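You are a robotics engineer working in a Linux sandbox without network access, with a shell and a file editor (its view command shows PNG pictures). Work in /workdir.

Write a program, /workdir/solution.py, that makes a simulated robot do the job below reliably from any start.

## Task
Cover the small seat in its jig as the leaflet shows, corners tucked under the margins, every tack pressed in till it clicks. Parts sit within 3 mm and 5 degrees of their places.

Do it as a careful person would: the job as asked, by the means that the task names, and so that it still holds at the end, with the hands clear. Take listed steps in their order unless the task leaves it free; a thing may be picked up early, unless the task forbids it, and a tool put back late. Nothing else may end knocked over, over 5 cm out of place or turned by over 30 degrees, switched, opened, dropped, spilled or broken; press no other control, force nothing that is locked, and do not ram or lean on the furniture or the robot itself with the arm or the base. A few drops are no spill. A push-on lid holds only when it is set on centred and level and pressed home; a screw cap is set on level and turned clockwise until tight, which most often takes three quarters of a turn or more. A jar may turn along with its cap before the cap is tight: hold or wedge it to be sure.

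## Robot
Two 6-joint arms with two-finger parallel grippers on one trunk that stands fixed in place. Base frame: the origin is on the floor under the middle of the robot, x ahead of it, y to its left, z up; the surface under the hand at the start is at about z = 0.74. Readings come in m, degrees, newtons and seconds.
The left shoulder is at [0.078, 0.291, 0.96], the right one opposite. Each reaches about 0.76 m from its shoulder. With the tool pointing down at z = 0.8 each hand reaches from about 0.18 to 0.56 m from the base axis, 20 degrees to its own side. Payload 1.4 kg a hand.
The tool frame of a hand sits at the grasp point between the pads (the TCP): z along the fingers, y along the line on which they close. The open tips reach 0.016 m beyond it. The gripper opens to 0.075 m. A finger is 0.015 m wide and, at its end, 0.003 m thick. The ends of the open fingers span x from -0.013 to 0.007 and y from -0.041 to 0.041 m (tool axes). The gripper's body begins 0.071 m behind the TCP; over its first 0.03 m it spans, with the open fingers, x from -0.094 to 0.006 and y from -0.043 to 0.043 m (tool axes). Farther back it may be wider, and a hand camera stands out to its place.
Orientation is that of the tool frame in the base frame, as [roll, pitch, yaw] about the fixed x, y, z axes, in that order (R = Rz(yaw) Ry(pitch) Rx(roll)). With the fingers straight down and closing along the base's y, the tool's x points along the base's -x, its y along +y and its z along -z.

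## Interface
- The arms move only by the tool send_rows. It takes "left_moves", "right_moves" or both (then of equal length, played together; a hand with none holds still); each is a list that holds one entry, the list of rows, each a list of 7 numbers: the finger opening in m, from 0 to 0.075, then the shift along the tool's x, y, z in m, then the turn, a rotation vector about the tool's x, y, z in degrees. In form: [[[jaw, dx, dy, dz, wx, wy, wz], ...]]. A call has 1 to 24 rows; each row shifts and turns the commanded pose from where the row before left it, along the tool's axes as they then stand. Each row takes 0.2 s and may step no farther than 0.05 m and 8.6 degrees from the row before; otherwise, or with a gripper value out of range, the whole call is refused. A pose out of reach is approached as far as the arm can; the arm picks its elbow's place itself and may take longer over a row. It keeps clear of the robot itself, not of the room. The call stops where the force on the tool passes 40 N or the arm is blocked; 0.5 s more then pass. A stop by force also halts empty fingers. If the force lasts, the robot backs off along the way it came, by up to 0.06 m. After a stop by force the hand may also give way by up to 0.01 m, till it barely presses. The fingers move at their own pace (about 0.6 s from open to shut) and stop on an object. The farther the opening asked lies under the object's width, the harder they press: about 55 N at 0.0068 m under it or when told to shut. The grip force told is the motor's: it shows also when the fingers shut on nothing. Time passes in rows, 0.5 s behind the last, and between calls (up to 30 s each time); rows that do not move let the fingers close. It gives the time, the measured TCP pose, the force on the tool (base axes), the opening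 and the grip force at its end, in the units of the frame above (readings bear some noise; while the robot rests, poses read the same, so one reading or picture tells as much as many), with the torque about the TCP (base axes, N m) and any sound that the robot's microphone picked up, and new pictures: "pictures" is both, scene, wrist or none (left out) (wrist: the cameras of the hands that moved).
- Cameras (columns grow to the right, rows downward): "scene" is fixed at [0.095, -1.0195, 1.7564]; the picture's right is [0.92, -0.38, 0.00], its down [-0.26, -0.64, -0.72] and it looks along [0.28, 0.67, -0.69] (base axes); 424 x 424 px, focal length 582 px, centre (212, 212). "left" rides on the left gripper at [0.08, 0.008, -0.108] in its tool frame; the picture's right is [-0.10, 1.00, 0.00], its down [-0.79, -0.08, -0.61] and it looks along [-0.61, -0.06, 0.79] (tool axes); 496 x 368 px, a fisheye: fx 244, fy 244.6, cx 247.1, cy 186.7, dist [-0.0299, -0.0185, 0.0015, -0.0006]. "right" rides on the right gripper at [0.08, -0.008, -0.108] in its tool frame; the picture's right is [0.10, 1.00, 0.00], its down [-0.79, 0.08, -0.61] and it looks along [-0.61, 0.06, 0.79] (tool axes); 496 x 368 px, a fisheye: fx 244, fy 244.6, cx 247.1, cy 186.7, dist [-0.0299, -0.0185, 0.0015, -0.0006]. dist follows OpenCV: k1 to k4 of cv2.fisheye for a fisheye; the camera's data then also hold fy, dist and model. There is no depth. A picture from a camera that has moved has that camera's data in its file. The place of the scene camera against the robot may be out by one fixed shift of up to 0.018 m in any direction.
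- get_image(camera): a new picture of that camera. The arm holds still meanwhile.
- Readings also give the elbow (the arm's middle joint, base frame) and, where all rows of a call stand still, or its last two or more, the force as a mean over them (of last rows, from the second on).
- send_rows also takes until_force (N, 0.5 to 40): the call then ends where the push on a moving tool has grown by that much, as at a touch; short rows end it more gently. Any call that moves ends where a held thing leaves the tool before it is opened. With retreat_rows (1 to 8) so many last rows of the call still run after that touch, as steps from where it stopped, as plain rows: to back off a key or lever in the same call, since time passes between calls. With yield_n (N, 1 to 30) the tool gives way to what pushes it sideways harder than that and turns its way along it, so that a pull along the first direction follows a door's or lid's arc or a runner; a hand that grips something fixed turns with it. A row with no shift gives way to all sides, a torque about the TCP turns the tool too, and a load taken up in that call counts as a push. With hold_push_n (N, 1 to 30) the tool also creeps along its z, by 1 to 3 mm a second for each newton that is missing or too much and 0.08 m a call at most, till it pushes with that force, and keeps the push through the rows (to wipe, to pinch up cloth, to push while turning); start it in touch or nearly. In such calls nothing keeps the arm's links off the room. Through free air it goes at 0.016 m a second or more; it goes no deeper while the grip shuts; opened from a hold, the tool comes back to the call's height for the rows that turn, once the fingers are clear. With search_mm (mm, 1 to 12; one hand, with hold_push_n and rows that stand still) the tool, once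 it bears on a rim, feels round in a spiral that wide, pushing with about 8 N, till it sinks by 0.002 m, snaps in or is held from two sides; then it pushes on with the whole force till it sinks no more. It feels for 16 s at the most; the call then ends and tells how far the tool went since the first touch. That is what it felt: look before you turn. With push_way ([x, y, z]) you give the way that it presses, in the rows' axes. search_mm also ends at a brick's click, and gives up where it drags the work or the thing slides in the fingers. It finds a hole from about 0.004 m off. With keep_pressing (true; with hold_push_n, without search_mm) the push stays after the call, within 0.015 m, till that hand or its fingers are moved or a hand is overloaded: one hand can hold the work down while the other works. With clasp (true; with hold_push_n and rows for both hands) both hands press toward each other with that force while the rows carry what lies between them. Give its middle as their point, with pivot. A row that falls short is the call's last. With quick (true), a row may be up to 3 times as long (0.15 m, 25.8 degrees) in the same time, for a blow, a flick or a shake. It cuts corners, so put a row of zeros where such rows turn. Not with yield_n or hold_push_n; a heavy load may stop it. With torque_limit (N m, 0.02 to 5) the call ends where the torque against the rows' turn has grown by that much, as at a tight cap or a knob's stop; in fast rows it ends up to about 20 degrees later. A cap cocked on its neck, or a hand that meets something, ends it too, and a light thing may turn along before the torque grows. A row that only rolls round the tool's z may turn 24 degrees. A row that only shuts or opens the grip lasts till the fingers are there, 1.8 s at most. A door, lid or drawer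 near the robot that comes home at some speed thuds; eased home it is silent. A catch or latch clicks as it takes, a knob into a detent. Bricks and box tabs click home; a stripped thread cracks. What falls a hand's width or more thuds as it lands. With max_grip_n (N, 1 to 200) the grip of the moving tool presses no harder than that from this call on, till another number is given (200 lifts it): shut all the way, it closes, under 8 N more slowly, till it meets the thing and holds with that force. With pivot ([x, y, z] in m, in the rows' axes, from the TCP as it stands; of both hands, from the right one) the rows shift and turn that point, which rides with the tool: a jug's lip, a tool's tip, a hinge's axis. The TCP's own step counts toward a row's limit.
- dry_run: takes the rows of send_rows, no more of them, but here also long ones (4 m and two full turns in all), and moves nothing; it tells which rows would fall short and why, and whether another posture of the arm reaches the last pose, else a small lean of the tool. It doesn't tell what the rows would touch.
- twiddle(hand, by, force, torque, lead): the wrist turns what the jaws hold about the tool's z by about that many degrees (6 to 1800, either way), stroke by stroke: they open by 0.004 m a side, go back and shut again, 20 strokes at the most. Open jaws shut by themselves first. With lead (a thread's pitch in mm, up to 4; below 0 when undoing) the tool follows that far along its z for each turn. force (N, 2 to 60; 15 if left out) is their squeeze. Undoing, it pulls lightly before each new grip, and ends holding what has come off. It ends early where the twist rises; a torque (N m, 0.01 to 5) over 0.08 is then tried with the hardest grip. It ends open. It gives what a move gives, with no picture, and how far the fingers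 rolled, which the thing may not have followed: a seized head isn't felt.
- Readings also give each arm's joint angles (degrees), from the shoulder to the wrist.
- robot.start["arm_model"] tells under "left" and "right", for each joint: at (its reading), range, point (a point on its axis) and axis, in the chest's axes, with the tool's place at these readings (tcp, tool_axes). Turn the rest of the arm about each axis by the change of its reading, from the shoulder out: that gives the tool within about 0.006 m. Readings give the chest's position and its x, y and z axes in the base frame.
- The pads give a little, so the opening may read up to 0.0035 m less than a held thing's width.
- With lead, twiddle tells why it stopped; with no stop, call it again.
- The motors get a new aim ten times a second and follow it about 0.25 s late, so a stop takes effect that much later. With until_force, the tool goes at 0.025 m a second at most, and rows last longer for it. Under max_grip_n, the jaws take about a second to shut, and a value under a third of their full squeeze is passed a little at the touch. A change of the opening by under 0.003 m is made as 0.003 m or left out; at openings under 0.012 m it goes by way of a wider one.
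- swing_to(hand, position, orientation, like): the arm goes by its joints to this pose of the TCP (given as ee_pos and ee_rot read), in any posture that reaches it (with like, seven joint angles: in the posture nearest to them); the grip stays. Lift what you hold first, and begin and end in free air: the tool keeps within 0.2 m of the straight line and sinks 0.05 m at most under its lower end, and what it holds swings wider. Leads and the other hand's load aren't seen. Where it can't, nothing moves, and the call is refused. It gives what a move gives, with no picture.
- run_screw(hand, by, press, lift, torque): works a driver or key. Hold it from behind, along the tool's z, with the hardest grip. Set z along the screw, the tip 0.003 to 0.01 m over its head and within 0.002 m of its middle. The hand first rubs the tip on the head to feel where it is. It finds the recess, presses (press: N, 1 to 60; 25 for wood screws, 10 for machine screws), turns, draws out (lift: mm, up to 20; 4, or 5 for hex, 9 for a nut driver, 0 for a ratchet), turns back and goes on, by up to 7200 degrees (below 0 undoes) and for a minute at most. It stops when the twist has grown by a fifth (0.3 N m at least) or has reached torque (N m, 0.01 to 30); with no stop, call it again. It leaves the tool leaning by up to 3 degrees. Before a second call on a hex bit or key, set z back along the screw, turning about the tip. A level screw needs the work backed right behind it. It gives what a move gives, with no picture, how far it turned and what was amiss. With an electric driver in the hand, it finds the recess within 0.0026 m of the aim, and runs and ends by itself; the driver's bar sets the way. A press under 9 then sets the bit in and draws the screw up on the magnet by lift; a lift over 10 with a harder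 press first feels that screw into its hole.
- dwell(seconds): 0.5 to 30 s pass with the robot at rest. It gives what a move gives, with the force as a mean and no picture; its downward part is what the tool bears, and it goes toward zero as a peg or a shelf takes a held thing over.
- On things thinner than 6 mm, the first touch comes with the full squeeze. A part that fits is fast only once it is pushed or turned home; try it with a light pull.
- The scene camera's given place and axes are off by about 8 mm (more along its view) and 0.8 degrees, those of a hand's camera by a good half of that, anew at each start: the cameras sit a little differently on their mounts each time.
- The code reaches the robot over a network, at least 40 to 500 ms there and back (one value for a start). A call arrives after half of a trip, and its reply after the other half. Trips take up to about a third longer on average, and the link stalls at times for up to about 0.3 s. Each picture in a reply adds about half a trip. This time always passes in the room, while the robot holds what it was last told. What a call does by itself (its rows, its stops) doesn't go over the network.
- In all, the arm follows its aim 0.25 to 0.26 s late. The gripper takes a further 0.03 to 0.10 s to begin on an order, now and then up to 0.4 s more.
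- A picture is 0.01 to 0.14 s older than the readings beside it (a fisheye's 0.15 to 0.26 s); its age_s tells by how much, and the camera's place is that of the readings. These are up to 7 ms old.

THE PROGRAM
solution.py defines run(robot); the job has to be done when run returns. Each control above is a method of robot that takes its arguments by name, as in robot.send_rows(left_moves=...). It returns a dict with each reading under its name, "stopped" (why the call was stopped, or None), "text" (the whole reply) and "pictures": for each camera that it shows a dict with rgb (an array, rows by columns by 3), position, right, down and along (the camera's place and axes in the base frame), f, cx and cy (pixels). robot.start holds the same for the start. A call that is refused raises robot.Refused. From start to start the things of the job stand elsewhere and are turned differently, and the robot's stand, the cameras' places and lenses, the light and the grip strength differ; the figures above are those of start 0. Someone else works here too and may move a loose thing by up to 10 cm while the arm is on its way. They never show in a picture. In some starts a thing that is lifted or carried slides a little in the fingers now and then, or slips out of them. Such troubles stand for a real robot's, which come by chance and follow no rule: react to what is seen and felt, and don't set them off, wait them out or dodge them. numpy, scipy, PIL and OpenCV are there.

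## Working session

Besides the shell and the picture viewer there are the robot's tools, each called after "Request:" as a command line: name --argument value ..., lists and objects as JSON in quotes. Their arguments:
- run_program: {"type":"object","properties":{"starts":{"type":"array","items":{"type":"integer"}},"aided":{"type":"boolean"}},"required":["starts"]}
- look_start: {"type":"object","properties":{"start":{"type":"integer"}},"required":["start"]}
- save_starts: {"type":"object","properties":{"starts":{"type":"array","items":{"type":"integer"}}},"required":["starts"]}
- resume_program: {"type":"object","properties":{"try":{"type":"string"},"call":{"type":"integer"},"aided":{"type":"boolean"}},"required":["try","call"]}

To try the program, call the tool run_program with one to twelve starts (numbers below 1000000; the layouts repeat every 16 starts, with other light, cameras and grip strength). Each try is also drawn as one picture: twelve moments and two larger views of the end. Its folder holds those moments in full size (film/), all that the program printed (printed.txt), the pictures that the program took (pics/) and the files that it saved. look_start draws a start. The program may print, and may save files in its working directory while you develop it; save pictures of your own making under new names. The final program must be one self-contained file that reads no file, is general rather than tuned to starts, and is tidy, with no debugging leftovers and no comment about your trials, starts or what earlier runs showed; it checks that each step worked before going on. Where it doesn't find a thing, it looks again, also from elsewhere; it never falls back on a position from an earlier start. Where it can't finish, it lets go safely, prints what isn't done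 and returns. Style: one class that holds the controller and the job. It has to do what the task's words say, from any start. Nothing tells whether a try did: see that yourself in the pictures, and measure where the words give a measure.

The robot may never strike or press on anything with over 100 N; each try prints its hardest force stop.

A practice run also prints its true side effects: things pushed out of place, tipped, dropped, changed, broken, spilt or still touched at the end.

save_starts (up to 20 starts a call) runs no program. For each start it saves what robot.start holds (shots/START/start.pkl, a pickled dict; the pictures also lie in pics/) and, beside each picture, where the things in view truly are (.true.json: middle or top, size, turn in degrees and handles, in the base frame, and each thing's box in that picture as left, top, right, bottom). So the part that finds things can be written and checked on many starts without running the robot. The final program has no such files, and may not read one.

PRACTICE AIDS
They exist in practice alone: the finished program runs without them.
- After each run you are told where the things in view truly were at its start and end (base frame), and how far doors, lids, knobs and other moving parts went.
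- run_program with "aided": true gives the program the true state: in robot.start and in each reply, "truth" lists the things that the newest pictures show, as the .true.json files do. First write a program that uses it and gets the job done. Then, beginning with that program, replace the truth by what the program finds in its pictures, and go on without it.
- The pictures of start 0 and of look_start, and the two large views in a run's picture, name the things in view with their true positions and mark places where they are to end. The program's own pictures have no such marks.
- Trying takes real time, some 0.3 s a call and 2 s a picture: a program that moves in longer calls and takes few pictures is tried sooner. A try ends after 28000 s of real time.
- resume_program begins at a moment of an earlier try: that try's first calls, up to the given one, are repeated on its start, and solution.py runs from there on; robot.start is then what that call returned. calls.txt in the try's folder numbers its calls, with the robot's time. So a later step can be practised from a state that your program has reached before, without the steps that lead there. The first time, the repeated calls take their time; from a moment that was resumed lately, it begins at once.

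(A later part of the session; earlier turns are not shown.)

View /workdir/v/a.png

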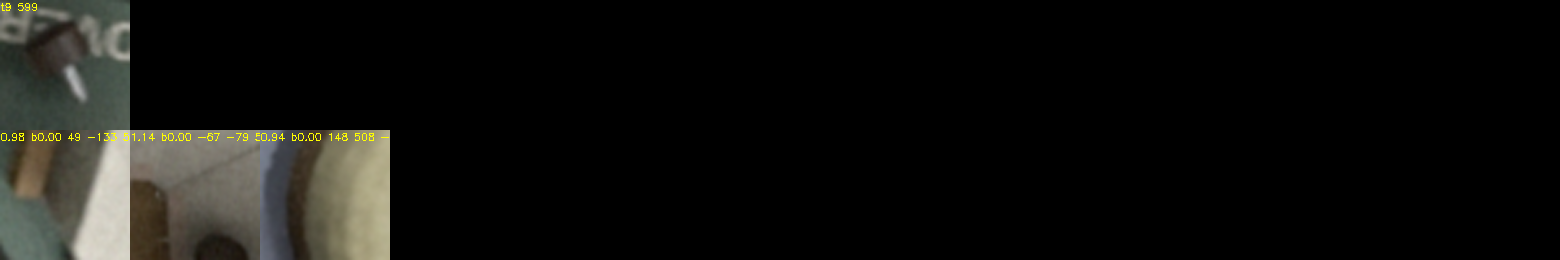

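```bash
cd /workdir && ls && wc -l core.py && sed -n 1,400p core.py
```

```text
__pycache__
a1.txt
a2.txt
a3.txt
alltacks.pkl
build.py
cal1.py
cal2.py
ck.txt
core.py
dbg.py
dbg2.py
dev.py
dev_full.py
devx.py
jl.py
kin.py
lg.py
lg2.py
mk.py
mont.py
o.sh
old_core1.py
old_core2.py
old_core3.py
old_core4.py
old_core5.py
old_core6.py
old_core7.py
old_core8.py
old_core9.py
pics
pv.py
reach.py
runs
shots
so.sh
solution.py
start0
t1.py
t10.py
t11.py
t12.py
t13.py
t14.py
t15.py
t16.py
t17.py
t18.py
t19.py
t2.py
t20.py
t21.py
t22.py
t23.py
t24.py
t25.py
t26.py
t27.py
t28.py
t29.py
t3.py
t30.py
t31.py
t32.py
t33.py
t34.py
t35.py
t36.py
t37.py
t38.py
t39.py
t4.py
t40.py
t41.py
t42.py
t43.py
t44.py
t45.py
t46.py
t47.py
t48.py
t49.py
t5.py
t50.py
t51.py
t52.py
t53.py
t53.sh
t54.py
t6.py
t7.py
t8.py
t9.py
tr.sh
v
v37.pkl
vis.py
1940 core.py
from itertools import chain, islice, product, tee
from types import SimpleNamespace as Bag

import cv2
import numpy as np
from scipy.linalg import block_diag, solve_triangular
from scipy.ndimage import distance_transform_cdt
from scipy.spatial.transform import Rotation

SIDES = ('left', 'right')
JOINTS = [0, 1, 3, 4, 5, 6]
UP = np.array([0., 0., 1.])
SHELF = np.array([0.175, 0., 0.852])

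# The jig's frame: origin on the mat under the middle of the seat, x away from the robot, z up.
RACK_HOLES = np.array([(-0.145, s * 0.305 + k * 0.045, 0.015) for s in (1, -1) for k in range(-2, 3)])
PLY_HOLES = np.array([(s * 0.076, k * 0.06, 0.) for s in (1, -1) for k in (-1, 0, 1)]
                     + [(s * 0.03, k * 0.101, 0.) for s in (1, -1) for k in (1, -1)])

FINGER_HOLES = np.array([(0., 0.029, 0.), (0., -0.029, 0.)])
FINGER_HOLE_RADIUS, EYELET_RADIUS, EYELET_OUT, FLAP_LENGTH = 0.016, 0.0057, 0.0205, 0.035
LEANS = np.array(list(product((-16, -8, 0, 8, 16), (-21, -14, -7, 0, 7, 14, 21))))
SLAB_CORNERS = np.array([(i * 0.094, k * 0.119, 0.) for i in (1, -1) for k in (1, -1)])
CIRCLE = np.array([(np.cos(a), np.sin(a)) for a in np.arange(32) * np.pi / 16])
TABLE, TABLE_EDGE, TABLE_END, MAT_FRONT, MAT_BACK, MAT_SIDE = -0.012, -0.236, -0.495, -0.21, 0.15, 0.44
FIXTURES = [(TABLE_EDGE, 1, TABLE_END, 1, -1, TABLE), (MAT_FRONT, MAT_BACK, -MAT_SIDE, MAT_SIDE, -1, 0),
            (-0.157, -0.133, 0.1925, 0.4175, -1, 0.015), (-0.157, -0.133, -0.4175, -0.1925, -1, 0.015),
            (0.16, 1, -0.22, 0.22, -1, 0.06), (0.185, 1, -0.22, 0.22, -1, 0.14), (0.22, 1, -0.22, 0.22, -1, 0.32),
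            *((-x, x, -y, y, -1, 0.046) for x, y in ((0.1, 0.1), (0.092, 0.108), (0.084, 0.116), (0.076, 0.125))),
            *((-0.112, 0.112, y - 0.019, y + 0.019, -1, 0.018) for y in (0.077, -0.077)),
            *((x - 0.018, x + 0.018, -0.137, 0.137, -1, 0.018) for x in (0.052, -0.052)),
            *((x - 0.008, x + 0.008, y - 0.11, y + 0.11, -1, 0.008) for x in (-0.035, 0.085) for y in (0.305, -0.305))]
MAT_COLOUR = np.array([74., 90., 78.], np.float32)
HEAD_RADIUS, HEAD_HALF, PIN_RADIUS, PIN_END = 0.008, 0.004, 0.0018, 0.018
GRIP_WIDTHS = {'head': 0.015, 'pin': 0.0028, 'ends': 0.021}
STEEP, CARRY, RIM, TACK_TOP = 33, 0.098, 0.046, 0.058
TACK_GROUNDS = [(-0.14, 0.09), (-0.14, 0.27), (-0.14, 0.44), (0.02, 0.42), (0.02, 0.22), (0., 0.04), (-0.1, 0.57)]
SURVEY = [(-0.05, 0.3, 0.13, 0, 5), (-0.12, 0.3, 0.09, 0, 0), (-0.11, 0.28, 0.1, 60, 10), (-0.11, 0.3, 0.1, -70, 5),
          (-0.03, 0.305, 0.1, 0, 25), (-0.13, 0.22, 0.09, -20, -15), (-0.1, 0.16, 0.14, -50, 10),
          (-0.08, 0.08, 0.16, -35, 25), (-0.03, 0.04, 0.14, -25, 38)]
PITCHES = (0, 15, -15, 30, -30, 40, 47)
FEELERS = 0.001 * np.array([(0, 0), (2.5, 0), (-2.5, 0), (0, 2.5), (0, -2.5), (5, 0), (-5, 0)])
RUN_UPS = 0.001 * np.array([(9, 0), (12, -2), (15, 2), (19, -3), (24, 0)])
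FINGERTIP = np.array([0.005, 0., 0.0165])

# A finger's outline in the tool's axes: x, z and its thickness there.
FINGER = np.array([(0.006, -0.051, 0.023), (0.006, -0.03, 0.014), (0.006, -0.015, 0.008), (0.006, -0.006, 0.006),
                   (0.006, 0., 0.0045), (0.006, 0.005, 0.0037), (0.006, 0.01, 0.003), (0.006, 0.0145, 0.0025),
                   (0.002, 0.0165, 0.0025), (-0.004, 0.0165, 0.0025), (-0.009, 0.014, 0.0025), (-0.013, 0.011, 0.003),
                   (-0.018, 0.007, 0.0035), (-0.024, 0.002, 0.0045), (-0.033, -0.005, 0.006), (-0.048, -0.017, 0.009),
                   (-0.07, -0.034, 0.016), (-0.092, -0.051, 0.023)])
SHUT_FINGERS = np.vstack([np.linspace(a, b, 6)[:, [0, 2, 1]] * [1, side, 1] for a, b in zip(FINGER, FINGER[1:])
                          for side in (1, -1)])
# Balls (x, y, z, radius) that cover the rest of the hand: the rail, the motor, the wrist and the camera.
HAND = np.array([(x, y, -0.08, 0.02) for x in (-0.012, -0.044, -0.078) for y in (-0.032, 0, 0.032)]
                + [(-0.044, 0, -0.125, 0.036), (-0.044, 0, -0.19, 0.055), (0.086, 0, -0.117, 0.012)]
                + [(x, 0, -0.12, 0.008) for x in (0.01, 0.035, 0.06)])

# An arm's errors: joint zeros, camera shift and turn, base shift and tilt, sag, link lengths, play, lens.
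ZERO, SHIFT, TURN, BASE, TILT, SAG, LINK, PLAY, LENS = (
    slice(a, b) for a, b in zip((0, 6, 9, 12, 15, 17, 21, 23, 26), (6, 9, 12, 15, 17, 21, 23, 26, 29)))
ARM_PRIOR = np.r_[np.zeros(17), np.radians([0.03, 0.1, 0.8, 0.8]), 0, 0, np.radians([0.11, 0.04, 0.04]), 0, 0.5, 0.5]
ARM_SPREAD = np.r_[np.radians([2, 1, 1, 1.5, 1.5, 4]), 0.005, 0.003, 0.006, np.radians([0.4] * 3), [0.015] * 3,
                   np.radians([1, 1]), np.radians([0.08, 0.12, 0.4, 1]), 0.001, 0.001, np.radians([0.05] * 3),
                   0.002, 0.4, 0.4]
QUIVER = np.radians([1.8, 2.4, 1.2])
SLACK = np.radians([0.06, 0.04, 0.05, 0.1, 0.08, 0.08])


def unit(v):
    v = np.asarray(v, float)
    return v / np.linalg.norm(v, axis=-1, keepdims=True)


def skew(v):
    return np.array([[0, -v[2], v[1]], [v[2], 0, -v[0]], [-v[1], v[0], 0]])


def turn(v):
    """The rotation matrix of a rotation vector."""
    return cv2.Rodrigues(np.asarray(v, float))[0]


def rotvec(rot):
    return Rotation.from_matrix(rot).as_rotvec()


def squared(rot):
    u, _, v = np.linalg.svd(rot)
    return u @ v


def about_z(degrees):
    return turn(UP * np.radians(degrees))


def wrap(degrees):
    return (degrees + 180) % 360 - 180


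def bearing(v):
    return np.degrees(np.arctan2(v[1], v[0]))


def attitude(yaw=0., pitch=0., roll=0.):
    """A tool that faces along yaw, its fingers swung forward by pitch and to the right by roll."""
    return (about_z(yaw) @ turn([-np.radians(roll), 0, 0]) @ turn([0, -np.radians(pitch), 0])
            @ np.diag([-1., 1., -1.]))


def forward(arm, q):
    """Tool place and axes, joint points and joint axes at the joint angles q (radians)."""
    rot, shift, points, axes = np.eye(3), np.zeros(3), [], []
    for point, axis, angle in zip(arm.points, arm.axes, q - arm.q0):
        points.append(rot @ point + shift)
        axes.append(rot @ axis)
        rot = rot @ turn(axis * angle)
        shift = points[-1] - rot @ point
    return rot @ arm.tcp + shift, rot @ arm.tool, np.array(points), np.array(axes)


def inverse(arm, pos, rot, q):
    """Joint angles near q for a tool pose, or None."""
    last = np.inf
    for _ in range(40):
        p, r, points, axes = forward(arm, q)
        miss = np.r_[pos - p, 0.2 * rotvec(rot @ r.T)]
        size = np.linalg.norm(miss)
        if size < 2e-5:
            return q
        if abs(last - size) < 1e-5:
            break
        last = size
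        jac = np.vstack([np.cross(axes, p - points).T, 0.2 * axes.T])
        step = np.linalg.solve(jac.T @ jac + 1e-6 * np.eye(6), jac.T @ miss)
        q = np.clip(q + step * min(1, 0.5 / np.abs(step).max()), arm.low, arm.high)
    return None


def weight_torques(rot, points, axes):
    """About what the arm's own weight puts on joints two to five."""
    masses = [((points[1] + points[2]) / 2, 1.3), ((points[2] + points[3]) / 2, 1.0), (points[3], 0.4),
              (points[4], 0.4), (points[5] + 0.03 * rot[:, 2], 0.7)]
    torques = []
    for j in range(1, 5):
        lever = sum(mass * (place - points[j]) for place, mass in masses[j - 1:])
        torques.append(9.81 * (axes[j, 1] * lever[0] - axes[j, 0] * lever[1]))
    return np.array(torques)


def to_pixels(lens, points):
    """Pixels of points that are given in the camera's axes."""
    r = np.hypot(points[..., 0], points[..., 1]) + 1e-12
    angle = np.arctan2(r, points[..., 2])
    if lens.dist is None:
        bent = np.tan(np.minimum(angle, 1.5))
    else:
        bent = angle * np.polyval(np.r_[lens.dist[::-1], 1], np.minimum(angle, 1.6) ** 2)
    return points[..., :2] * (bent / r)[..., None] * lens.focal + lens.centre


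def to_rays(lens, pixels):
    m = (np.asarray(pixels, float) - lens.centre) / lens.focal
    bent = np.linalg.norm(m, axis=-1) + 1e-12
    angle = np.arctan(bent)
    if lens.dist is not None:
        for _ in range(8):
            angle = bent / np.polyval(np.r_[lens.dist[::-1], 1], angle ** 2)
    return np.concatenate([m * (np.sin(angle) / bent)[..., None], np.cos(angle)[..., None]], -1)


def project(view, points):
    return to_pixels(view.lens, (np.asarray(points, float) - view.pos) @ view.rot)


def on_level(view, pixels, z):
    rays = to_rays(view.lens, pixels) @ view.rot.T
    return view.pos + rays * ((z - view.pos[2]) / np.minimum(rays[..., 2], -1e-6))[..., None]


def sample(image, pixels):
    flat = np.asarray(pixels, np.float32).reshape(-1, 2)
    grid = np.resize(flat, (-(-len(flat) // 1024), 1024, 2))
    values = cv2.remap(image, grid, None, cv2.INTER_LINEAR)
    return values.reshape(-1, *image.shape[2:])[:len(flat)].reshape(*np.shape(pixels)[:-1], *image.shape[2:])


def mat_colour(rgb, last):
    """The mat's colour in a picture; the last one known if too little of the mat shows."""
    colours = cv2.GaussianBlur(rgb, (0, 0), 1)[::3, ::3].reshape(-1, 3) + 0.1
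    hues, colour = np.log(colours[:, ::2] / colours[:, 1:2]), last
    for reach in (0.14, 0.09, 0.07, 0.07):
        near = (np.linalg.norm(hues - np.log(colour[::2] / colour[1]), axis=1) < reach) & (colours[:, 1] > 35)
        if near.sum() < 1000:
            return last
        colour = np.median(colours[near], 0)
    return colour


def balanced(rgb, mat):
    """A picture with the camera's cast and brightness taken out, and the red of overexposed wood made up."""
    blown = ramp(rgb[..., 0] / np.percentile(rgb[..., 0], 99.5), 0.9, 0.95)
    red, green, blue = np.moveaxis(rgb * MAT_COLOUR / mat, -1, 0)
    red = red + blown * ramp(green / (blue + 1), 1.37, 1.43) * np.maximum(1.2 * green - red, 0)
    return np.dstack([red, green, blue]).astype(np.float32)


def wood_holes(rgb):
    """Middles of the small dark spots that have wood all round."""
    red = rgb[..., 0]
    ground = cv2.blur(cv2.morphologyEx(rgb, cv2.MORPH_CLOSE, cv2.getStructuringElement(cv2.MORPH_ELLIPSE, (17, 17))),
                      (5, 5))
    woody = (ground[..., 0] > 1.1 * ground[..., 1]) & (ground[..., 1] > 1.15 * ground[..., 2]) & (ground[..., 0] > 40)
    count, labels, boxes, _ = cv2.connectedComponentsWithStats(((red < 0.7 * ground[..., 0]) & woody).astype(np.uint8))
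    found = []
    for i in range(1, count):
        x, y, w, h, area = boxes[i]
        if area < 3 or max(w, h) > 18 or min(x, y, red.shape[1] - x - w, red.shape[0] - y - h) < 4:
            continue
        window = np.s_[y - 3:y + h + 3, x - 3:x + w + 3]
        spot = (labels[window] == i).astype(np.uint8)
        inner = cv2.dilate(spot, np.ones((3, 3)))
        ring = rgb[window][cv2.dilate(spot, np.ones((5, 5))) > inner]
        level = np.median(ring[:, 0]) + 1e-6
        wood = (ring[:, 0] > 1.08 * ring[:, 1]) & (ring[:, 1] > 1.12 * ring[:, 2])
        weight = np.clip(0.92 - red[window] / level, 0, 0.45) * inner
        if wood.mean() > 0.95 and ring[:, 0].min() > 0.7 * level and weight.sum() > 1:
            rows, columns = np.mgrid[window]
            found.append([(weight * columns).sum() / weight.sum(), (weight * rows).sum() / weight.sum()])
    return np.array(found).reshape(-1, 2)


def match_pattern(pattern, seen, turns, reach, tolerance):
    """Lay a flat pattern on seen points: (score, pairs, turn, shift) of the best fit."""
    best = (0, [], 0, np.zeros(2))
    middle = pattern.mean(0)
    for angle in turns if len(seen) else ():
        turned = (pattern - middle) @ about_z(angle)[:2, :2].T + middle
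        offsets = seen[None] - turned[:, None]
        shifts = offsets.reshape(-1, 2)
        shifts = shifts[np.linalg.norm(shifts, axis=1) < reach]
        if not len(shifts):
            continue
        gaps = np.linalg.norm(offsets[None] - shifts[:, None, None], axis=-1)
        scores = np.clip(1 - (gaps.min(2) / tolerance) ** 2, 0, 1).sum(1) - 0.3 * np.linalg.norm(shifts, axis=1) / reach
        k = scores.argmax()
        if scores[k] > best[0]:
            pairs = [(i, row.argmin()) for i, row in enumerate(gaps[k]) if row.min() < tolerance]
            best = (scores[k], pairs, angle, shifts[k])
    return best


def ramp(values, low, high):
    return np.clip((values - low) / (high - low), 0, 1)


def looks_like(stuff, view, rgb):
    """From 0 to 1, how well colours of a picture fit foam, ply or linen. Overexposed foam loses its yellow."""
    red, green, blue = np.moveaxis(np.log(rgb + 4), -1, 0)
    if stuff == 'foam':
        yellow = np.maximum(ramp(green - blue, 0.11, 0.19), ramp(rgb[..., 1] / view.brightest, 0.92, 0.96))
        return yellow * ramp(np.abs(red - green), 0.17, 0.12) * ramp(green, 3.9, 4.3)
    if stuff == 'ply':
        return ramp(red - blue, 0.36, 0.5) * ramp(red - green, 0.08, 0.14) * ramp(red, 3.7, 4.1)
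    return ramp(np.abs(red - blue), 0.42, 0.3) * ramp(red - green, -0.15, -0.1) * ramp(green, 3.7, 4.1)


def ring_map(view, centre, axes, radius, reach, stuff):
    """Places in a plane round a centre, and how much each looks like the middle of a round opening in some stuff."""
    size = int(8 * reach / radius) + 1
    places = centre + np.mgrid[-size - 10:size + 11, -size - 10:size + 11].transpose(1, 2, 0) @ axes * radius / 8
    pixels = project(view, places)
    rgb, free = sample(view.rgb, pixels), sample(view.free, pixels)
    colour, weight = np.log(rgb + 10), looks_like(stuff, view, rgb) * free
    total = 0
    for way in CIRCLE:
        inner, outer = (np.s_[i:i + 2 * size + 1, k:k + 2 * size + 1]
                        for i, k in (10 + np.round(r * way).astype(int) for r in (6.3, 9.9)))
        total += weight[outer] * free[inner] * np.tanh(np.linalg.norm(colour[outer] - colour[inner], axis=-1) / 0.35)
    return places[10:-10, 10:-10].reshape(-1, 3), cv2.blur(total / len(CIRCLE), (2, 2)).ravel()


def ring_middle(view, centre, axes, radius):
    """The exact middle of a round edge and the share of it that shows."""
    radii = radius * np.linspace(0.6, 1.4, 33)
    middles = (radii[1:] + radii[:-1]) / 2
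    for width in (0.3, 0.2, 0.2):
        pixels = project(view, centre + radii[:, None, None] * (CIRCLE @ axes))
        rgb = sample(view.rgb, pixels)
        slopes = np.linalg.norm(np.diff(rgb, axis=0), axis=-1) * np.exp(-((middles / radius - 1) / width) ** 2 / 2)[:, None]
        edges = middles @ slopes ** 4 / ((slopes ** 4).sum(0) + 1e-9) - radius
        shows = sample(view.free, pixels[8:-8]).all(0) & (slopes.sum(0) > 0.1 * np.linalg.norm(rgb[-1], axis=-1))
        weights, design = 1. * shows, np.c_[CIRCLE, np.ones(len(CIRCLE))]
        for _ in range(4):
            fit = np.linalg.solve((design.T * weights) @ design + np.diag([0.01, 0.01, 3]), (design.T * weights) @ edges)
            weights = shows / (1 + ((edges - design @ fit) / 0.0005) ** 2)
        centre = centre + fit[:2] @ axes
    return centre, weights.mean()


def hole_pair(view, rough, lean):
    """The exact middles of a slab's finger holes if it leans by so many degrees about x and y, and how well that fits."""
    tilt = turn(np.radians([*lean, 0]))
    rays, middle = rough - view.pos, rough.mean(0) - view.pos
    ends, shares = zip(*(ring_middle(view, view.pos + ray * (middle @ tilt[:, 2]) / (ray @ tilt[:, 2]), tilt.T[:2],
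                                     FINGER_HOLE_RADIUS) for ray in rays))
    scale = 0.058 / (np.linalg.norm(ends[0] - ends[1]) + 1e-6)
    return Bag(ends=view.pos + scale * (ends - view.pos), lean=lean, tilt=tilt,
               score=np.mean(shares) - abs(scale - 1) - 0.003 * np.linalg.norm(lean) - 0.04 * lean.any())


def outline_fit(view, slab, pos, rot):
    """Correct a slab's pose by its outline in a picture; None if too little of the outline fits."""
    stuff = looks_like(slab.name, view, cv2.GaussianBlur(view.rgb, (0, 0), 0.7)).astype(np.float32)
    sides = [(way, half, length) for way, half, length in zip(np.eye(3)[:2], slab.half, slab.half[::-1] - 0.03)]
    outward = np.array([sign * way for way, _, _ in sides for sign in (1, -1) for _ in range(15)])
    edges = np.array([sign * half * way + along * np.cross(UP, way) for way, half, length in sides for sign in (1, -1)
                      for along in np.linspace(-length, length, 15)])
    fit = np.zeros(6)
    for reach in (40, 30, 18, 10, 6, 6):
        spread = np.array([0.004, 1e-5, 0.001, 1e-4, 0.1, 1e-4] if reach > 10 else [0.004, 0.001, 0.002, 0.005, 0.1, 0.01])
        middle, axes = pos + fit[:3], turn(fit[3:]) @ rot
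        faced = ((axes.T @ (view.pos - middle) - edges) * outward).sum(1) > 0
        points = middle + (edges - np.outer(faced, slab.thickness * UP)) @ axes.T
        pixels = project(view, points)
        slopes = np.stack([project(view, points + step) - pixels for step in 1e-6 * np.eye(3)], -1) / 1e-6
        normals = unit(np.einsum('nij,nj->ni', slopes, np.cross(UP, outward) @ axes.T))[:, ::-1] * [1, -1]
        normals *= np.sign(((pixels - project(view, middle)) * normals).sum(1))[:, None]
        steps = np.arange(-reach - 3, reach + 3.1, 0.5)
        lines = pixels[:, None] + steps[:, None] * normals[:, None]
        values, free = sample(stuff, lines), sample(view.free, lines)
        falls = (values[:, :-8] - values[:, 8:]) * free[:, :-8] * free[:, 8:]
        falls = cv2.blur(falls, (7, 1)) * (1 - 0.3 * np.abs(steps[4:-4]) / reach)
        pulls = np.einsum('ni,nij->nj', normals, slopes)
        jac = np.c_[pulls, np.cross(points - middle, pulls)]
        miss, step = steps[4:-4][falls.argmax(1)], np.zeros(6)
        for blur in (reach, reach / 3, reach / 6):
            weights = (falls.max(1) > 0.4) / (1 + ((miss - jac @ step) / blur) ** 2) ** 2
            normal = (jac.T * weights) @ jac + np.diag(spread ** -2.)
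            step = np.linalg.solve(normal, (jac.T * weights) @ miss - fit / spread ** 2)
        fit += step
    return (pos + fit[:3], turn(fit[3:]) @ rot) if weights.sum() > 15 else None


def hand_balls(jaw):
    """The hand as balls (x, y, z, radius) in the tool's axes."""
    x, z, thickness = FINGER.T
    return np.vstack([np.c_[x, side * (jaw / 2 + part * thickness), z, 0 * z] for side in (1, -1) for part in (0, 1)]
                     + [HAND])


def slab_hold(pitch, roll, depth):
    """The tool's pose over the middle of a slab's top that has the fingertips in the middle of its holes."""
    rot = attitude(0, pitch, roll)
    outline = FINGER[:, :2] @ rot[:, ::2].T
    rim = outline[:, 2].min() + depth
    lowest = outline[:, 2].argmin()
    ends = [[np.interp(rim, half[:, 2], half[:, k]) for k in range(3)] for half in (outline[lowest:], outline[lowest::-1])]
    return -np.mean(ends, 0), rot


def bounds(points, margin):
    """The box under and round some points."""
    low, high = np.min(points, 0) - margin, np.max(points, 0) + margin
    return low[0], high[0], low[1], high[1], -1, high[2]


def box_gaps(points, boxes):
    """Distances from points to boxes (x, x, y, y, z, z); below zero inside."""
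    outside = np.maximum(boxes[:, 0::2] - points[:, None], points[:, None] - boxes[:, 1::2])
    return np.linalg.norm(np.maximum(outside, 0), axis=-1) + np.minimum(outside.max(-1), 0)


def tack_gaps(points, tack):
    along = (points - tack.head) @ tack.axis
    across = np.linalg.norm(points - tack.head - along[:, None] * tack.axis, axis=1)
    outside = np.c_[np.abs(along) - HEAD_HALF, across - HEAD_RADIUS]
    head = np.linalg.norm(np.maximum(outside, 0), axis=1) + np.minimum(outside.max(1), 0)
    return np.minimum(head, np.hypot(along - np.clip(along, 0, PIN_END - PIN_RADIUS), across) - PIN_RADIUS)


def tack_extent(axis, way):
    """How far a tack reaches from the middle of its head along a direction."""
    share = axis @ way
    return max(HEAD_HALF * abs(share) + HEAD_RADIUS * np.sqrt(max(1 - share ** 2, 0)), PIN_END * share)


def finger_extent(rot, way):
    """How far the fingers reach from the tool's point along a direction."""
    return (FINGER[:, :2] @ (way @ rot)[::2]).max()


def tack_axis(yaw, rise):
    yaw, rise = np.radians(yaw), np.radians(rise)
    return np.stack([np.cos(yaw) * np.cos(rise), np.sin(yaw) * np.cos(rise), np.sin(rise) + 0 * yaw], -1)


def lay_pitches(held):
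    """The pitches of the hand at which a held tack lies about level, the best first."""
    rises = {pitch: np.degrees(np.arcsin((attitude(0, pitch) @ held.axis)[2])) for pitch in PITCHES}
```

```bash
cd /workdir && sed -n 400,800p core.py
```

```text
    rises = {pitch: np.degrees(np.arcsin((attitude(0, pitch) @ held.axis)[2])) for pitch in PITCHES}
    return sorted((pitch for pitch in PITCHES if -15 < rises[pitch] < 22), key=lambda pitch: abs(rises[pitch]) // 5)


def tack_match(patch, heads, axes):
    """How much of a patch each tack pose (the head's middle, the way of the pin) explains; about 1 at best."""
    offsets = heads - patch.eye
    scale = (patch.distance / (offsets @ patch.ray))[:, None]
    spots = (patch.grid[None] - (offsets @ patch.plane.T * scale)[:, None]) / scale[..., None]
    flat = axes @ patch.plane.T + 1e-9
    side_on, facing = np.linalg.norm(flat, axis=1)[:, None], -(axes @ patch.ray)[:, None]
    flat = flat / side_on
    along = spots[..., 0] * flat[:, :1] + spots[..., 1] * flat[:, 1:]
    across = np.abs(spots[..., 1] * flat[:, :1] - spots[..., 0] * flat[:, 1:])
    bulge = np.abs(facing) * np.sqrt(np.maximum(HEAD_RADIUS ** 2 - across ** 2, 0))
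    head = ramp(np.maximum(across - HEAD_RADIUS, np.abs(along) - HEAD_HALF * side_on - bulge), 0.0007, -0.0007)
    nearest = np.clip(along, HEAD_HALF * side_on, (PIN_END - PIN_RADIUS) * side_on)
    pin = ramp(np.hypot(along - nearest, across) - PIN_RADIUS, 0.0007, -0.0007)
    pin = pin * (1 - head * (facing < 0))
    return (head * (1 - pin)) @ patch.head + pin @ patch.pin


def make_flap(name, pivot, inward, half):
    """A piece of linen that turns about a level line: upright at 0 degrees, folded in at 90."""
    pivot, inward = np.array(pivot, float), unit(inward)
    axis = np.cross(UP, inward)
    holes = np.flatnonzero((PLY_HOLES - pivot) @ inward < 0.021)
    eyelets = np.outer(PLY_HOLES[holes] @ axis, axis) + EYELET_OUT * UP
    return Bag(name=name, pivot=pivot, inward=inward, axis=axis, half=half, holes=holes, eyelets=eyelets, part=None,
               tries=0)


class Trouble(Exception):
    """A step that didn't work."""


class SeatCoverer:
    def __init__(self, robot):
        self.robot = robot
        self.reply = robot.start
        self.arms = {side: self.make_arm(side, k) for k, side in enumerate(SIDES)}
        self.origin, self.heading = np.array([0.5, 0., 0.752]), np.eye(3)
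        self.prior, spread = np.tile(ARM_PRIOR, 2), np.tile(ARM_SPREAD, 2)
        self.fit = self.prior.copy()
        self.covariance, self.sureness = np.diag(spread ** 2), np.diag(spread ** -2.)
        self.sightings, self.tacks, self.phantoms, self.active = [], [], [], None
        self.holes, self.misses = ['empty'] * len(PLY_HOLES), np.zeros(len(PLY_HOLES))
        self.floor = 0.004
        self.boxes = {'anything': [(-0.25, 1, -1, 1, -1, 0.12)]}
        self.foam = Bag(name='foam', part=None, home=np.array([0.025, 0.305, 0.038]), seated=0.034, thickness=0.03,
                        half=np.array([0.091, 0.1175]), depth=0.014, squeeze=12, drop=0.016,
                        halfway=np.array([0.007, 0.272, 0.008]))
        self.ply = Bag(name='ply', part=None, home=np.array([0.025, -0.305, 0.017]), seated=0.043, thickness=0.009,
                       half=np.array([0.0935, 0.119]), depth=0.012, squeeze=35, drop=0.,
                       halfway=np.array([0.007, -0.272, 0.008]), covered=False)
        self.corners = [make_flap(f'{x} {y} corner', (i * 0.085, k * 0.11, 0.044), (-i, -k, 0), 0.01)
                        for x, i in (('back', 1), ('front', -1)) for y, k in (('left', 1), ('right', -1))]
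        self.margins = [make_flap('back margin', (0.0965, 0, 0.046), (-1, 0, 0), 0.095),
                        make_flap('left margin', (0, 0.1215, 0.046), (0, -1, 0), 0.07),
                        make_flap('right margin', (0, -0.1215, 0.046), (0, 1, 0), 0.07),
                        make_flap('front margin', (-0.0965, 0, 0.046), (1, 0, 0), 0.095)]
        self.take(robot.start)
        for arm in self.arms.values():
            arm.aim = arm.now.pos, arm.now.rot

    # ---------------------------------------------------------------- the arms and their errors

    def make_arm(self, side, index):
        start = self.robot.start
        model, picture = start['arm_model'][side], start['pictures'][side]
        chest, axes = np.array(start['chest position']), np.array(start['chest axes']).T
        limits = np.radians(model['range'])[JOINTS]
        arm = Bag(side=side, params=slice(index * len(ARM_PRIOR), (index + 1) * len(ARM_PRIOR)),
                  q0=np.radians(model['at'])[JOINTS], low=limits[:, 0] + 0.03, high=limits[:, 1] - 0.03,
                  points=np.array(model['point'])[JOINTS] @ axes.T + chest,
                  axes=unit(np.array(model['axis'])[JOINTS] @ axes.T), tcp=axes @ model['tcp'] + chest,
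                  tool=squared(axes @ np.array(model['tool_axes']).T), now=None, slack=np.zeros(6), slack_at=None,
                  jaw=min(0.075, start[side + '_width']), held=None,
                  mat=mat_colour(picture['rgb'].astype(np.float32), MAT_COLOUR))
        arm.low[2] = np.radians(21)
        rot = Rotation.from_euler('xyz', start[side + '_ee_rot'], degrees=True).as_matrix()
        arm.camera_pos = rot.T @ (picture['position'] - np.array(start[side + '_ee_pos']))
        arm.camera_rot = rot.T @ squared(np.array([picture[k] for k in ('right', 'down', 'along')]).T)
        arm.lens = Bag(focal=np.array([picture['f'], picture['fy']]), centre=np.array([picture['cx'], picture['cy']]),
                       dist=np.array(picture['dist']))
        return arm

    def take(self, reply):
        """Keep the readings of a reply. A snap or a pop comes from the tack nearest to the working hand."""
        self.reply = reply
        for side, arm in self.arms.items():
            q = np.radians(reply[side + '_joint angles'])[JOINTS]
            lag = np.zeros(6) if arm.now is None else np.clip(arm.now.lag + (q - arm.now.q) / np.radians(0.15), -1, 1)
            arm.now = Bag(q=q, lag=lag, pos=np.array(reply[side + '_ee_pos']),
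                          rot=Rotation.from_euler('xyz', reply[side + '_ee_rot'], degrees=True).as_matrix())
            arm.width = reply[side + '_width']
        heard = str(reply.get('heard'))
        if self.ply.covered and ('snap' in heard or 'pop' in heard):
            nearest = np.linalg.norm((PLY_HOLES - self.tool(self.active)[0])[:, :2], axis=1).argmin()
            self.holes[nearest] = 'home' if heard.rfind('snap') > heard.rfind('pop') else 'standing'

    def true_tool(self, arm, reading, slack=0.):
        """Where the tool really is in the jig's frame at a reading, and how that depends on the arm's errors."""
        x = self.fit[arm.params]
        p0, r0, points, axes = forward(arm, reading.q)
        torques = weight_torques(r0, points, axes)
        errors = x[ZERO] + slack
        errors[1:5] += x[SAG] * torques
        errors[[0, 4, 5]] -= x[PLAY] * reading.lag[[0, 4, 5]]
        p1, r1, points, axes = forward(arm, reading.q + errors)
        links = unit(points[2:4] - points[1:3])
        frame = self.heading.T @ turn(np.r_[x[TILT], 0])
        foot = self.heading.T @ (points[0] - self.origin) + x[BASE]
        pos = foot + frame @ (p1 + reading.pos - p0 + x[LINK] @ links - points[0])
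        rot = frame @ r1 @ r0.T @ reading.rot
        points, axes = foot + (points - points[0]) @ frame.T, axes @ frame.T
        joints = np.vstack([np.cross(axes, pos - points).T, axes.T])
        jac = np.zeros((6, len(x)))
        jac[:, ZERO], jac[:, SAG] = joints, joints[:, 1:5] * torques
        jac[:, PLAY] = -joints[:, [0, 4, 5]] * reading.lag[[0, 4, 5]]
        jac[:3, BASE], jac[:3, LINK] = np.eye(3), frame @ links.T
        jac[:3, TILT], jac[3:, TILT] = np.cross(self.heading[:2], pos - foot).T, self.heading[:2].T
        return pos, rot, jac

    def slack_near(self, arm, q):
        """The joints' play as last seen; it counts only near that posture."""
        if arm.slack_at is None:
            return np.zeros(6)
        return arm.slack * np.exp(-np.sum((q - arm.slack_at) ** 2) / 0.3 ** 2)

    def tool(self, arm):
        return self.true_tool(arm, arm.now, self.slack_near(arm, arm.now.q))[:2]

    def posture(self, arm, pos, rot, near=None):
        """The reading at which the tool really has this pose, or None if it is out of reach."""
        want_pos, want_rot = self.origin + self.heading @ pos, self.heading @ rot
        if near is None:
            wrist = want_pos - 0.2 * want_rot[:, 2] - 0.044 * want_rot[:, 0] - arm.points[0]
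            swing = np.radians(bearing(wrist))
            roll = np.radians(wrap(bearing([want_rot[1, 1], -want_rot[0, 1]]) - bearing(wrist)))
            sign = np.sign(arm.axes[0, 2])
            q = np.clip([sign * swing, 0.6, 1.4, 0.9, 1.57, -sign * roll], arm.low, arm.high)
            near = Bag(q=q, lag=arm.now.lag)
            near.pos, near.rot = forward(arm, q)[:2]
        wide = Bag(**{**vars(arm), 'low': arm.low - 0.1, 'high': arm.high + 0.1})
        for _ in range(3):
            p, r, _ = self.true_tool(arm, near, self.slack_near(arm, near.q))
            goal_pos = near.pos + self.heading @ (pos - p)
            goal_rot = self.heading @ rot @ r.T @ self.heading.T @ near.rot
            q = inverse(wide, goal_pos, goal_rot, near.q)
            if q is None:
                return None
            near = Bag(q=q, lag=arm.now.lag, pos=goal_pos, rot=goal_rot)
        return near if np.all(q > arm.low) and np.all(q < arm.high) else None

    def goal(self, arm, pos, rot):
        goal = None if pos is None else self.posture(arm, pos, rot)
        if goal is None:
            raise Trouble(f'a place is out of the {arm.side} arm\'s reach')
        return goal

    def note(self, *what):
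        pass

    # ---------------------------------------------------------------- seeing

    def place_view(self, view, slack=0.):
        """Give a hand camera's picture its true place and lens; returns how the place depends on the errors."""
        arm = self.arms[view.side]
        x = self.fit[arm.params]
        view.tool_pos, view.tool_rot, jac = self.true_tool(arm, view.reading, slack)
        lever = view.tool_rot @ (arm.camera_pos + x[SHIFT])
        view.pos, view.rot = view.tool_pos + lever, view.tool_rot @ turn(x[TURN]) @ arm.camera_rot
        view.lens = Bag(focal=arm.lens.focal * (1 + x[LENS][0]), centre=arm.lens.centre + x[LENS][1:],
                        dist=arm.lens.dist)
        jac[:3] -= skew(lever) @ jac[3:]
        jac[:3, SHIFT] = jac[3:, TURN] = view.tool_rot
        return jac

    def make_view(self, arm, picture):
        axes = squared(np.array([picture[k] for k in ('right', 'down', 'along')]).T)
        reading = Bag(**{**vars(arm.now), 'rot': axes @ arm.camera_rot.T})
        rgb = picture['rgb'].astype(np.float32)
        arm.mat = mat_colour(rgb, arm.mat)
        view = Bag(side=arm.side, reading=reading, rgb=balanced(rgb, arm.mat), width=arm.width, marks=[])
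        view.brightest = np.percentile(view.rgb[..., 1], 99.5)
        self.place_view(view, self.slack_near(arm, reading.q))
        view.free = self.hand_mask(view)
        return view

    def new_part(self, pose, spread):
        """Add the unknown pose (x, y, z, turns about x, y, z) of a thing to the fit; returns where it is kept."""
        self.prior, self.fit = np.r_[self.prior, pose], np.r_[self.fit, pose]
        self.covariance = block_diag(self.covariance, np.diag(np.square(spread)))
        self.sureness = block_diag(self.sureness, np.diag(1 / np.square(spread)))
        return slice(len(self.fit) - 6, len(self.fit))

    def loosen(self):
        """Allow for the jig, and the ply in it, having been shoved a little since the last picture."""
        ways = np.zeros((len(self.fit), 5))
        for arm in self.arms.values():
            foot = self.heading.T @ (arm.points[0] - self.origin)
            ways[arm.params][BASE, :3] = np.c_[0.0012 * np.eye(3)[:, :2], 0.002 * np.cross(UP, foot)]
            ways[arm.params][ZERO.start, 2] = 0.002 * arm.axes[0, 2]
        if self.ply.part and self.ply.covered:
            ways[self.ply.part][:2, 3:] = 0.0004 * np.eye(2)
        self.covariance = self.covariance + ways @ ways.T
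        self.prior, self.sureness, self.sightings = self.fit.copy(), np.linalg.inv(self.covariance), []

    def set_flap(self, flap, angle, doubt):
        edges = [FLAP_LENGTH * turn(np.radians(angle + k * doubt) * flap.axis) @ UP for k in (-1.4, 1.4)]
        self.boxes[flap.name] = [bounds([flap.pivot + side * flap.half * flap.axis + edge
                                         for side in (1, -1) for edge in edges + [0]], 0.001)]
        if len(flap.eyelets):
            flap.part = self.new_part(np.r_[flap.pivot, np.radians(angle) * flap.axis],
                                      np.r_[[0.0002 + 0.00006 * doubt] * 2, 0.0002,
                                            np.radians(doubt) * np.abs(flap.axis) + 1e-4])

    def set_slab(self, slab, pos, rot, spread):
        slab.part = self.new_part(np.r_[pos, rotvec(rot)], spread)
        self.boxes[slab.name] = [bounds(self.on_part(slab.part, (SLAB_CORNERS + SLAB_CORNERS[0] * [i, k, 0]) / 4), 0)
                                 for i, k in product((-3, -1, 1, 3), repeat=2)]

    def on_part(self, part, points):
        if part is None:
            return np.array(points, float)
        return self.fit[part][:3] + np.asarray(points, float) @ turn(self.fit[part][3:]).T

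    def mark_model(self, view, marks):
        """Where marks (part, point) should show, how that depends on the fit, and on the joints' play."""
        arm = self.arms[view.side]
        place = self.place_view(view)
        points = np.array([view.tool_pos + view.tool_rot @ mark[1] if mark[0] == 'hand' else self.on_part(*mark[:2])
                           for mark in marks])
        pixels = project(view, points)
        slopes = np.stack([project(view, points + step) - pixels for step in 1e-6 * np.eye(3)], -1) / 1e-6
        jac = np.zeros((len(marks), 2, len(self.fit)))
        for row, slope, point, pixel, mark in zip(jac, slopes, points, pixels, marks):
            own = np.hstack([-slope, slope @ skew(point - view.pos)]) @ place
            own[:, LENS] = np.c_[pixel - view.lens.centre, np.eye(2)]
            if mark[0] == 'hand':
                own[:, ZERO] = own[:, BASE.start:LENS.start] = 0
            row[:, arm.params] = own
            if isinstance(mark[0], slice):
                row[:, mark[0]] = np.hstack([slope, -slope @ skew(point - self.fit[mark[0]][:3])])
        jac = jac.reshape(-1, len(self.fit))
        return pixels.ravel(), jac, jac[:, arm.params][:, ZERO] * SLACK

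    def weigh(self, view):
        """Turn a picture's marks (part, point, pixel, blur) into their share of the normal equations."""
        pixels, jac, play = self.mark_model(view, view.marks)
        miss = np.concatenate([mark[2] for mark in view.marks]) - pixels
        noise = np.diag(np.repeat([mark[3] for mark in view.marks], 2) ** 2) + play @ play.T
        root = np.linalg.cholesky(noise)
        view.rows = solve_triangular(root, jac, lower=True)
        view.values = solve_triangular(root, miss + jac @ self.fit, lower=True)
        view.slack = SLACK * (play.T @ np.linalg.solve(noise, miss))

    def refit(self, views):
        for view in views:
            self.weigh(view)
        normal, right = self.sureness.copy(), np.zeros(len(self.fit))
        for view in self.sightings:
            n = view.rows.shape[1]
            normal[:n, :n] += view.rows.T @ view.rows
            right[:n] += view.rows.T @ (view.values - view.rows @ self.prior[:n])
        self.covariance = np.linalg.inv(normal)
        self.fit = self.prior + self.covariance @ right

    def learn(self, view, marks):
        """Refine the fit by the marks seen in a picture, leaving out those that don't agree with the rest."""
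        marks = list(marks)
        while marks:
            pixels, jac, play = self.mark_model(view, marks)
            miss = np.concatenate([mark[2] for mark in marks]) - pixels
            doubt = jac @ self.covariance @ jac.T
            noise = np.diag(np.repeat([mark[3] for mark in marks], 2) ** 2 + 1e-3 * np.diag(doubt)) + play @ play.T
            sureness = np.linalg.inv(doubt + 2 * noise)
            odd = np.abs(sureness @ miss / np.sqrt(np.diag(sureness))).reshape(-1, 2).max(1)
            if odd.max() < 4:
                break
            marks.pop(odd.argmax())
        arm, view.marks = self.arms[view.side], marks
        if marks:
            sighting = Bag(side=view.side, reading=view.reading, marks=marks)
            self.sightings.append(sighting)
            own = [other for other in self.sightings if other.side == view.side]
            for _ in range(3):
                self.refit(own if len(own) < 16 else [sighting])
            self.weigh(sighting)
            arm.slack, arm.slack_at = sighting.slack, view.reading.q
        self.place_view(view, self.slack_near(arm, view.reading.q))
        return len(marks)

    def doubts(self, view, part, points, normal):
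        """How far from its place in a plane each point may show; infinite where it is out of sight."""
        pixels, jac, play = self.mark_model(view, [(part, point) for point in points])
        blur = np.sqrt((((jac @ self.covariance) * jac).sum(1) + (play ** 2).sum(1)).reshape(-1, 2).max(1))
        rays = self.on_part(part, points) - view.pos
        grain = (rays ** 2).sum(1) / (np.abs(rays @ normal) + 1e-6) / view.lens.focal[0]
        shows = sample(view.free, pixels.reshape(-1, 2)) * (np.abs(unit(rays) @ normal) > 0.3)
        return np.where(shows, (3 * blur + 1) * grain, np.inf), grain

    def hole_marks(self, view, holes, part, points):
        """Pair the holes seen in a picture with the drilled holes of a part."""
        places = self.on_part(part, points)
        reach = min(self.doubts(view, part, points, UP)[0].min() + 0.002, 0.022)
        seen = on_level(view, holes, places[:, 2].mean())[:, :2]
        _, pairs, _, _ = match_pattern(places[:, :2], seen, np.arange(-8, 9, 2) if reach > 0.008 else [0], reach, 0.004)
        return [(part, points[i], holes[k], 0.15) for i, k in pairs if len(pairs) >= (1 if reach < 0.008 else 3)]

    def ring_marks(self, view, part, points, axes, radius, stuff):
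        """Find the round openings of a part in a picture."""
        axes = axes @ turn(self.fit[part][3:]).T
        marks = []
        for point, reach, grain in zip(points, *self.doubts(view, part, points, np.cross(*axes))):
            if reach < 9 * radius and radius > 2.5 * grain:
                places, scores = ring_map(view, self.on_part(part, point), axes, radius, min(reach, 0.018), stuff)
                middle, share = ring_middle(view, places[scores.argmax()], axes, radius)
                if scores.max() > 0.55 and share > 0.65:
                    marks.append((part, point, project(view, middle), 0.3 / share ** 2))
        return marks

    def find_marks(self, view):
        holes = wood_holes(view.rgb)
        marks = self.tip_marks(view)
        for rack in (RACK_HOLES[:5], RACK_HOLES[5:]):
            marks += self.hole_marks(view, holes, None, rack)
        if self.ply.part and not self.ply.covered:
            marks += self.hole_marks(view, holes, self.ply.part, PLY_HOLES)
        for slab in (self.foam, self.ply):
            if slab.part:
                marks += self.ring_marks(view, slab.part, FINGER_HOLES, np.eye(3)[:2], FINGER_HOLE_RADIUS, slab.name)
        for flap in self.margins:
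            empty = [eyelet for eyelet, hole in zip(flap.eyelets, flap.holes) if self.holes[hole] == 'empty']
            if flap.part and empty:
                facing = np.sign((view.pos - flap.pivot) @ turn(self.fit[flap.part][3:]) @ flap.inward)
                marks += self.ring_marks(view, flap.part, empty + 0.001 * facing * flap.inward,
                                         np.array([flap.axis, UP]), EYELET_RADIUS, 'linen')
        return marks

    def look(self, arm):
        """Take a picture and refine the fit by all that is known in it."""
        view = self.picture(arm)
        self.learn(view, self.find_marks(view))
        return view

    def tip_marks(self, view):
        """The hand's own fingertips, where they stand against something bright."""
        marks = []
        for side in (1, -1) if view.width > 0.04 else ():
            point = FINGERTIP + [0, side * (view.width / 2 + 0.0013), 0]
            tip, base = project(view, view.tool_pos + np.array([point, point - [0.004, 0, 0.01]]) @ view.tool_rot.T)
            way = unit(base - tip)
            along, across = np.mgrid[-26:26:0.25, -20:20:0.25]
            pixels = tip + along[..., None] * way + across[..., None] * [way[1], -way[0]]
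            red = sample(view.rgb[..., 0], pixels)
            bright, dark = np.median(red[:24]), np.percentile(red[-40:], 12)
            _, labels, boxes, _ = cv2.connectedComponentsWithStats((red < (bright + dark) / 2).astype(np.uint8))
            finger = labels == np.bincount(labels[-8:].ravel(), minlength=2)[1:].argmax() + 1
            if bright < 1.9 * dark or not finger.any() or finger[:24].any():
                continue
            end = along[finger].min()
            if 15 < (finger & (along < end + 6)).sum() / 16 < 45:
                marks.append(('hand', point, pixels[finger & (along < end + 2)].mean(0) - way, 0.5))
        return marks

    def hand_mask(self, view):
        """The pixels that the arm's own hand and the robot's body leave free."""
        free = np.zeros(view.rgb.shape[:2], np.uint8)
        cv2.circle(free, tuple(int(v) for v in view.lens.centre), 255, 1, -1)
        x, z, thickness = FINGER.T
        for side in (1, -1):
            edges = [np.c_[x, side * (view.width / 2 + y), z] for y in (0 * x - 0.0005, thickness + 0.0005)]
            for k in range(len(FINGER) // 2 - 1):
                slab = np.vstack([edge[[k, k + 1, -k - 1, -k - 2]] for edge in edges])
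                pixels = project(view, view.tool_pos + slab @ view.tool_rot.T)
                cv2.fillConvexPoly(free, cv2.convexHull(pixels.round().astype(np.int32)), 0)
            root = view.tool_pos + view.tool_rot @ [0.004, side * (view.width / 2 + 0.018), -0.052]
            cv2.circle(free, tuple(int(v) for v in project(view, root)), 26, 0, -1)
        free[int(view.lens.centre[1]) + 65:, 100:395] = 0
        _, front, _, _, _, top = self.shelf()
        if view.pos[2] > top:
            rows, columns = np.mgrid[:free.shape[0]:4, :free.shape[1]:4]
            ahead = (on_level(view, np.stack([columns, rows], -1) + 1.5, top)[..., 0] - front).clip(-1, 1)
            free[cv2.resize(ahead, free.shape[::-1]) < 0] = 0
        return cv2.erode(free, np.ones((3, 3)))

    def tint(self, view):
        """Work out, pixel by pixel, what looks like a tack's head and what like its pin."""
        if hasattr(view, 'head'):
            return
        rgb = cv2.GaussianBlur(view.rgb, (0, 0), 0.7)
        red, green, blue = (rgb + 3).transpose(2, 0, 1)
        plain = ramp(np.log(red / np.maximum(green, blue)), -0.15, -0.03)
        wood = ramp(np.log(red / blue), 0.36, 0.5) * ramp(red, 35, 55)
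        pale = ramp(blue - cv2.morphologyEx(blue, cv2.MORPH_OPEN, np.ones((9, 9))), 12, 50)
        view.head = plain * (1 - wood) * ramp(green, 125, 100)
        view.pin = pale * (1 - wood)
        view.brown = np.log(red / green)
        rows, columns = np.mgrid[:rgb.shape[0]:4, :rgb.shape[1]:4]
```

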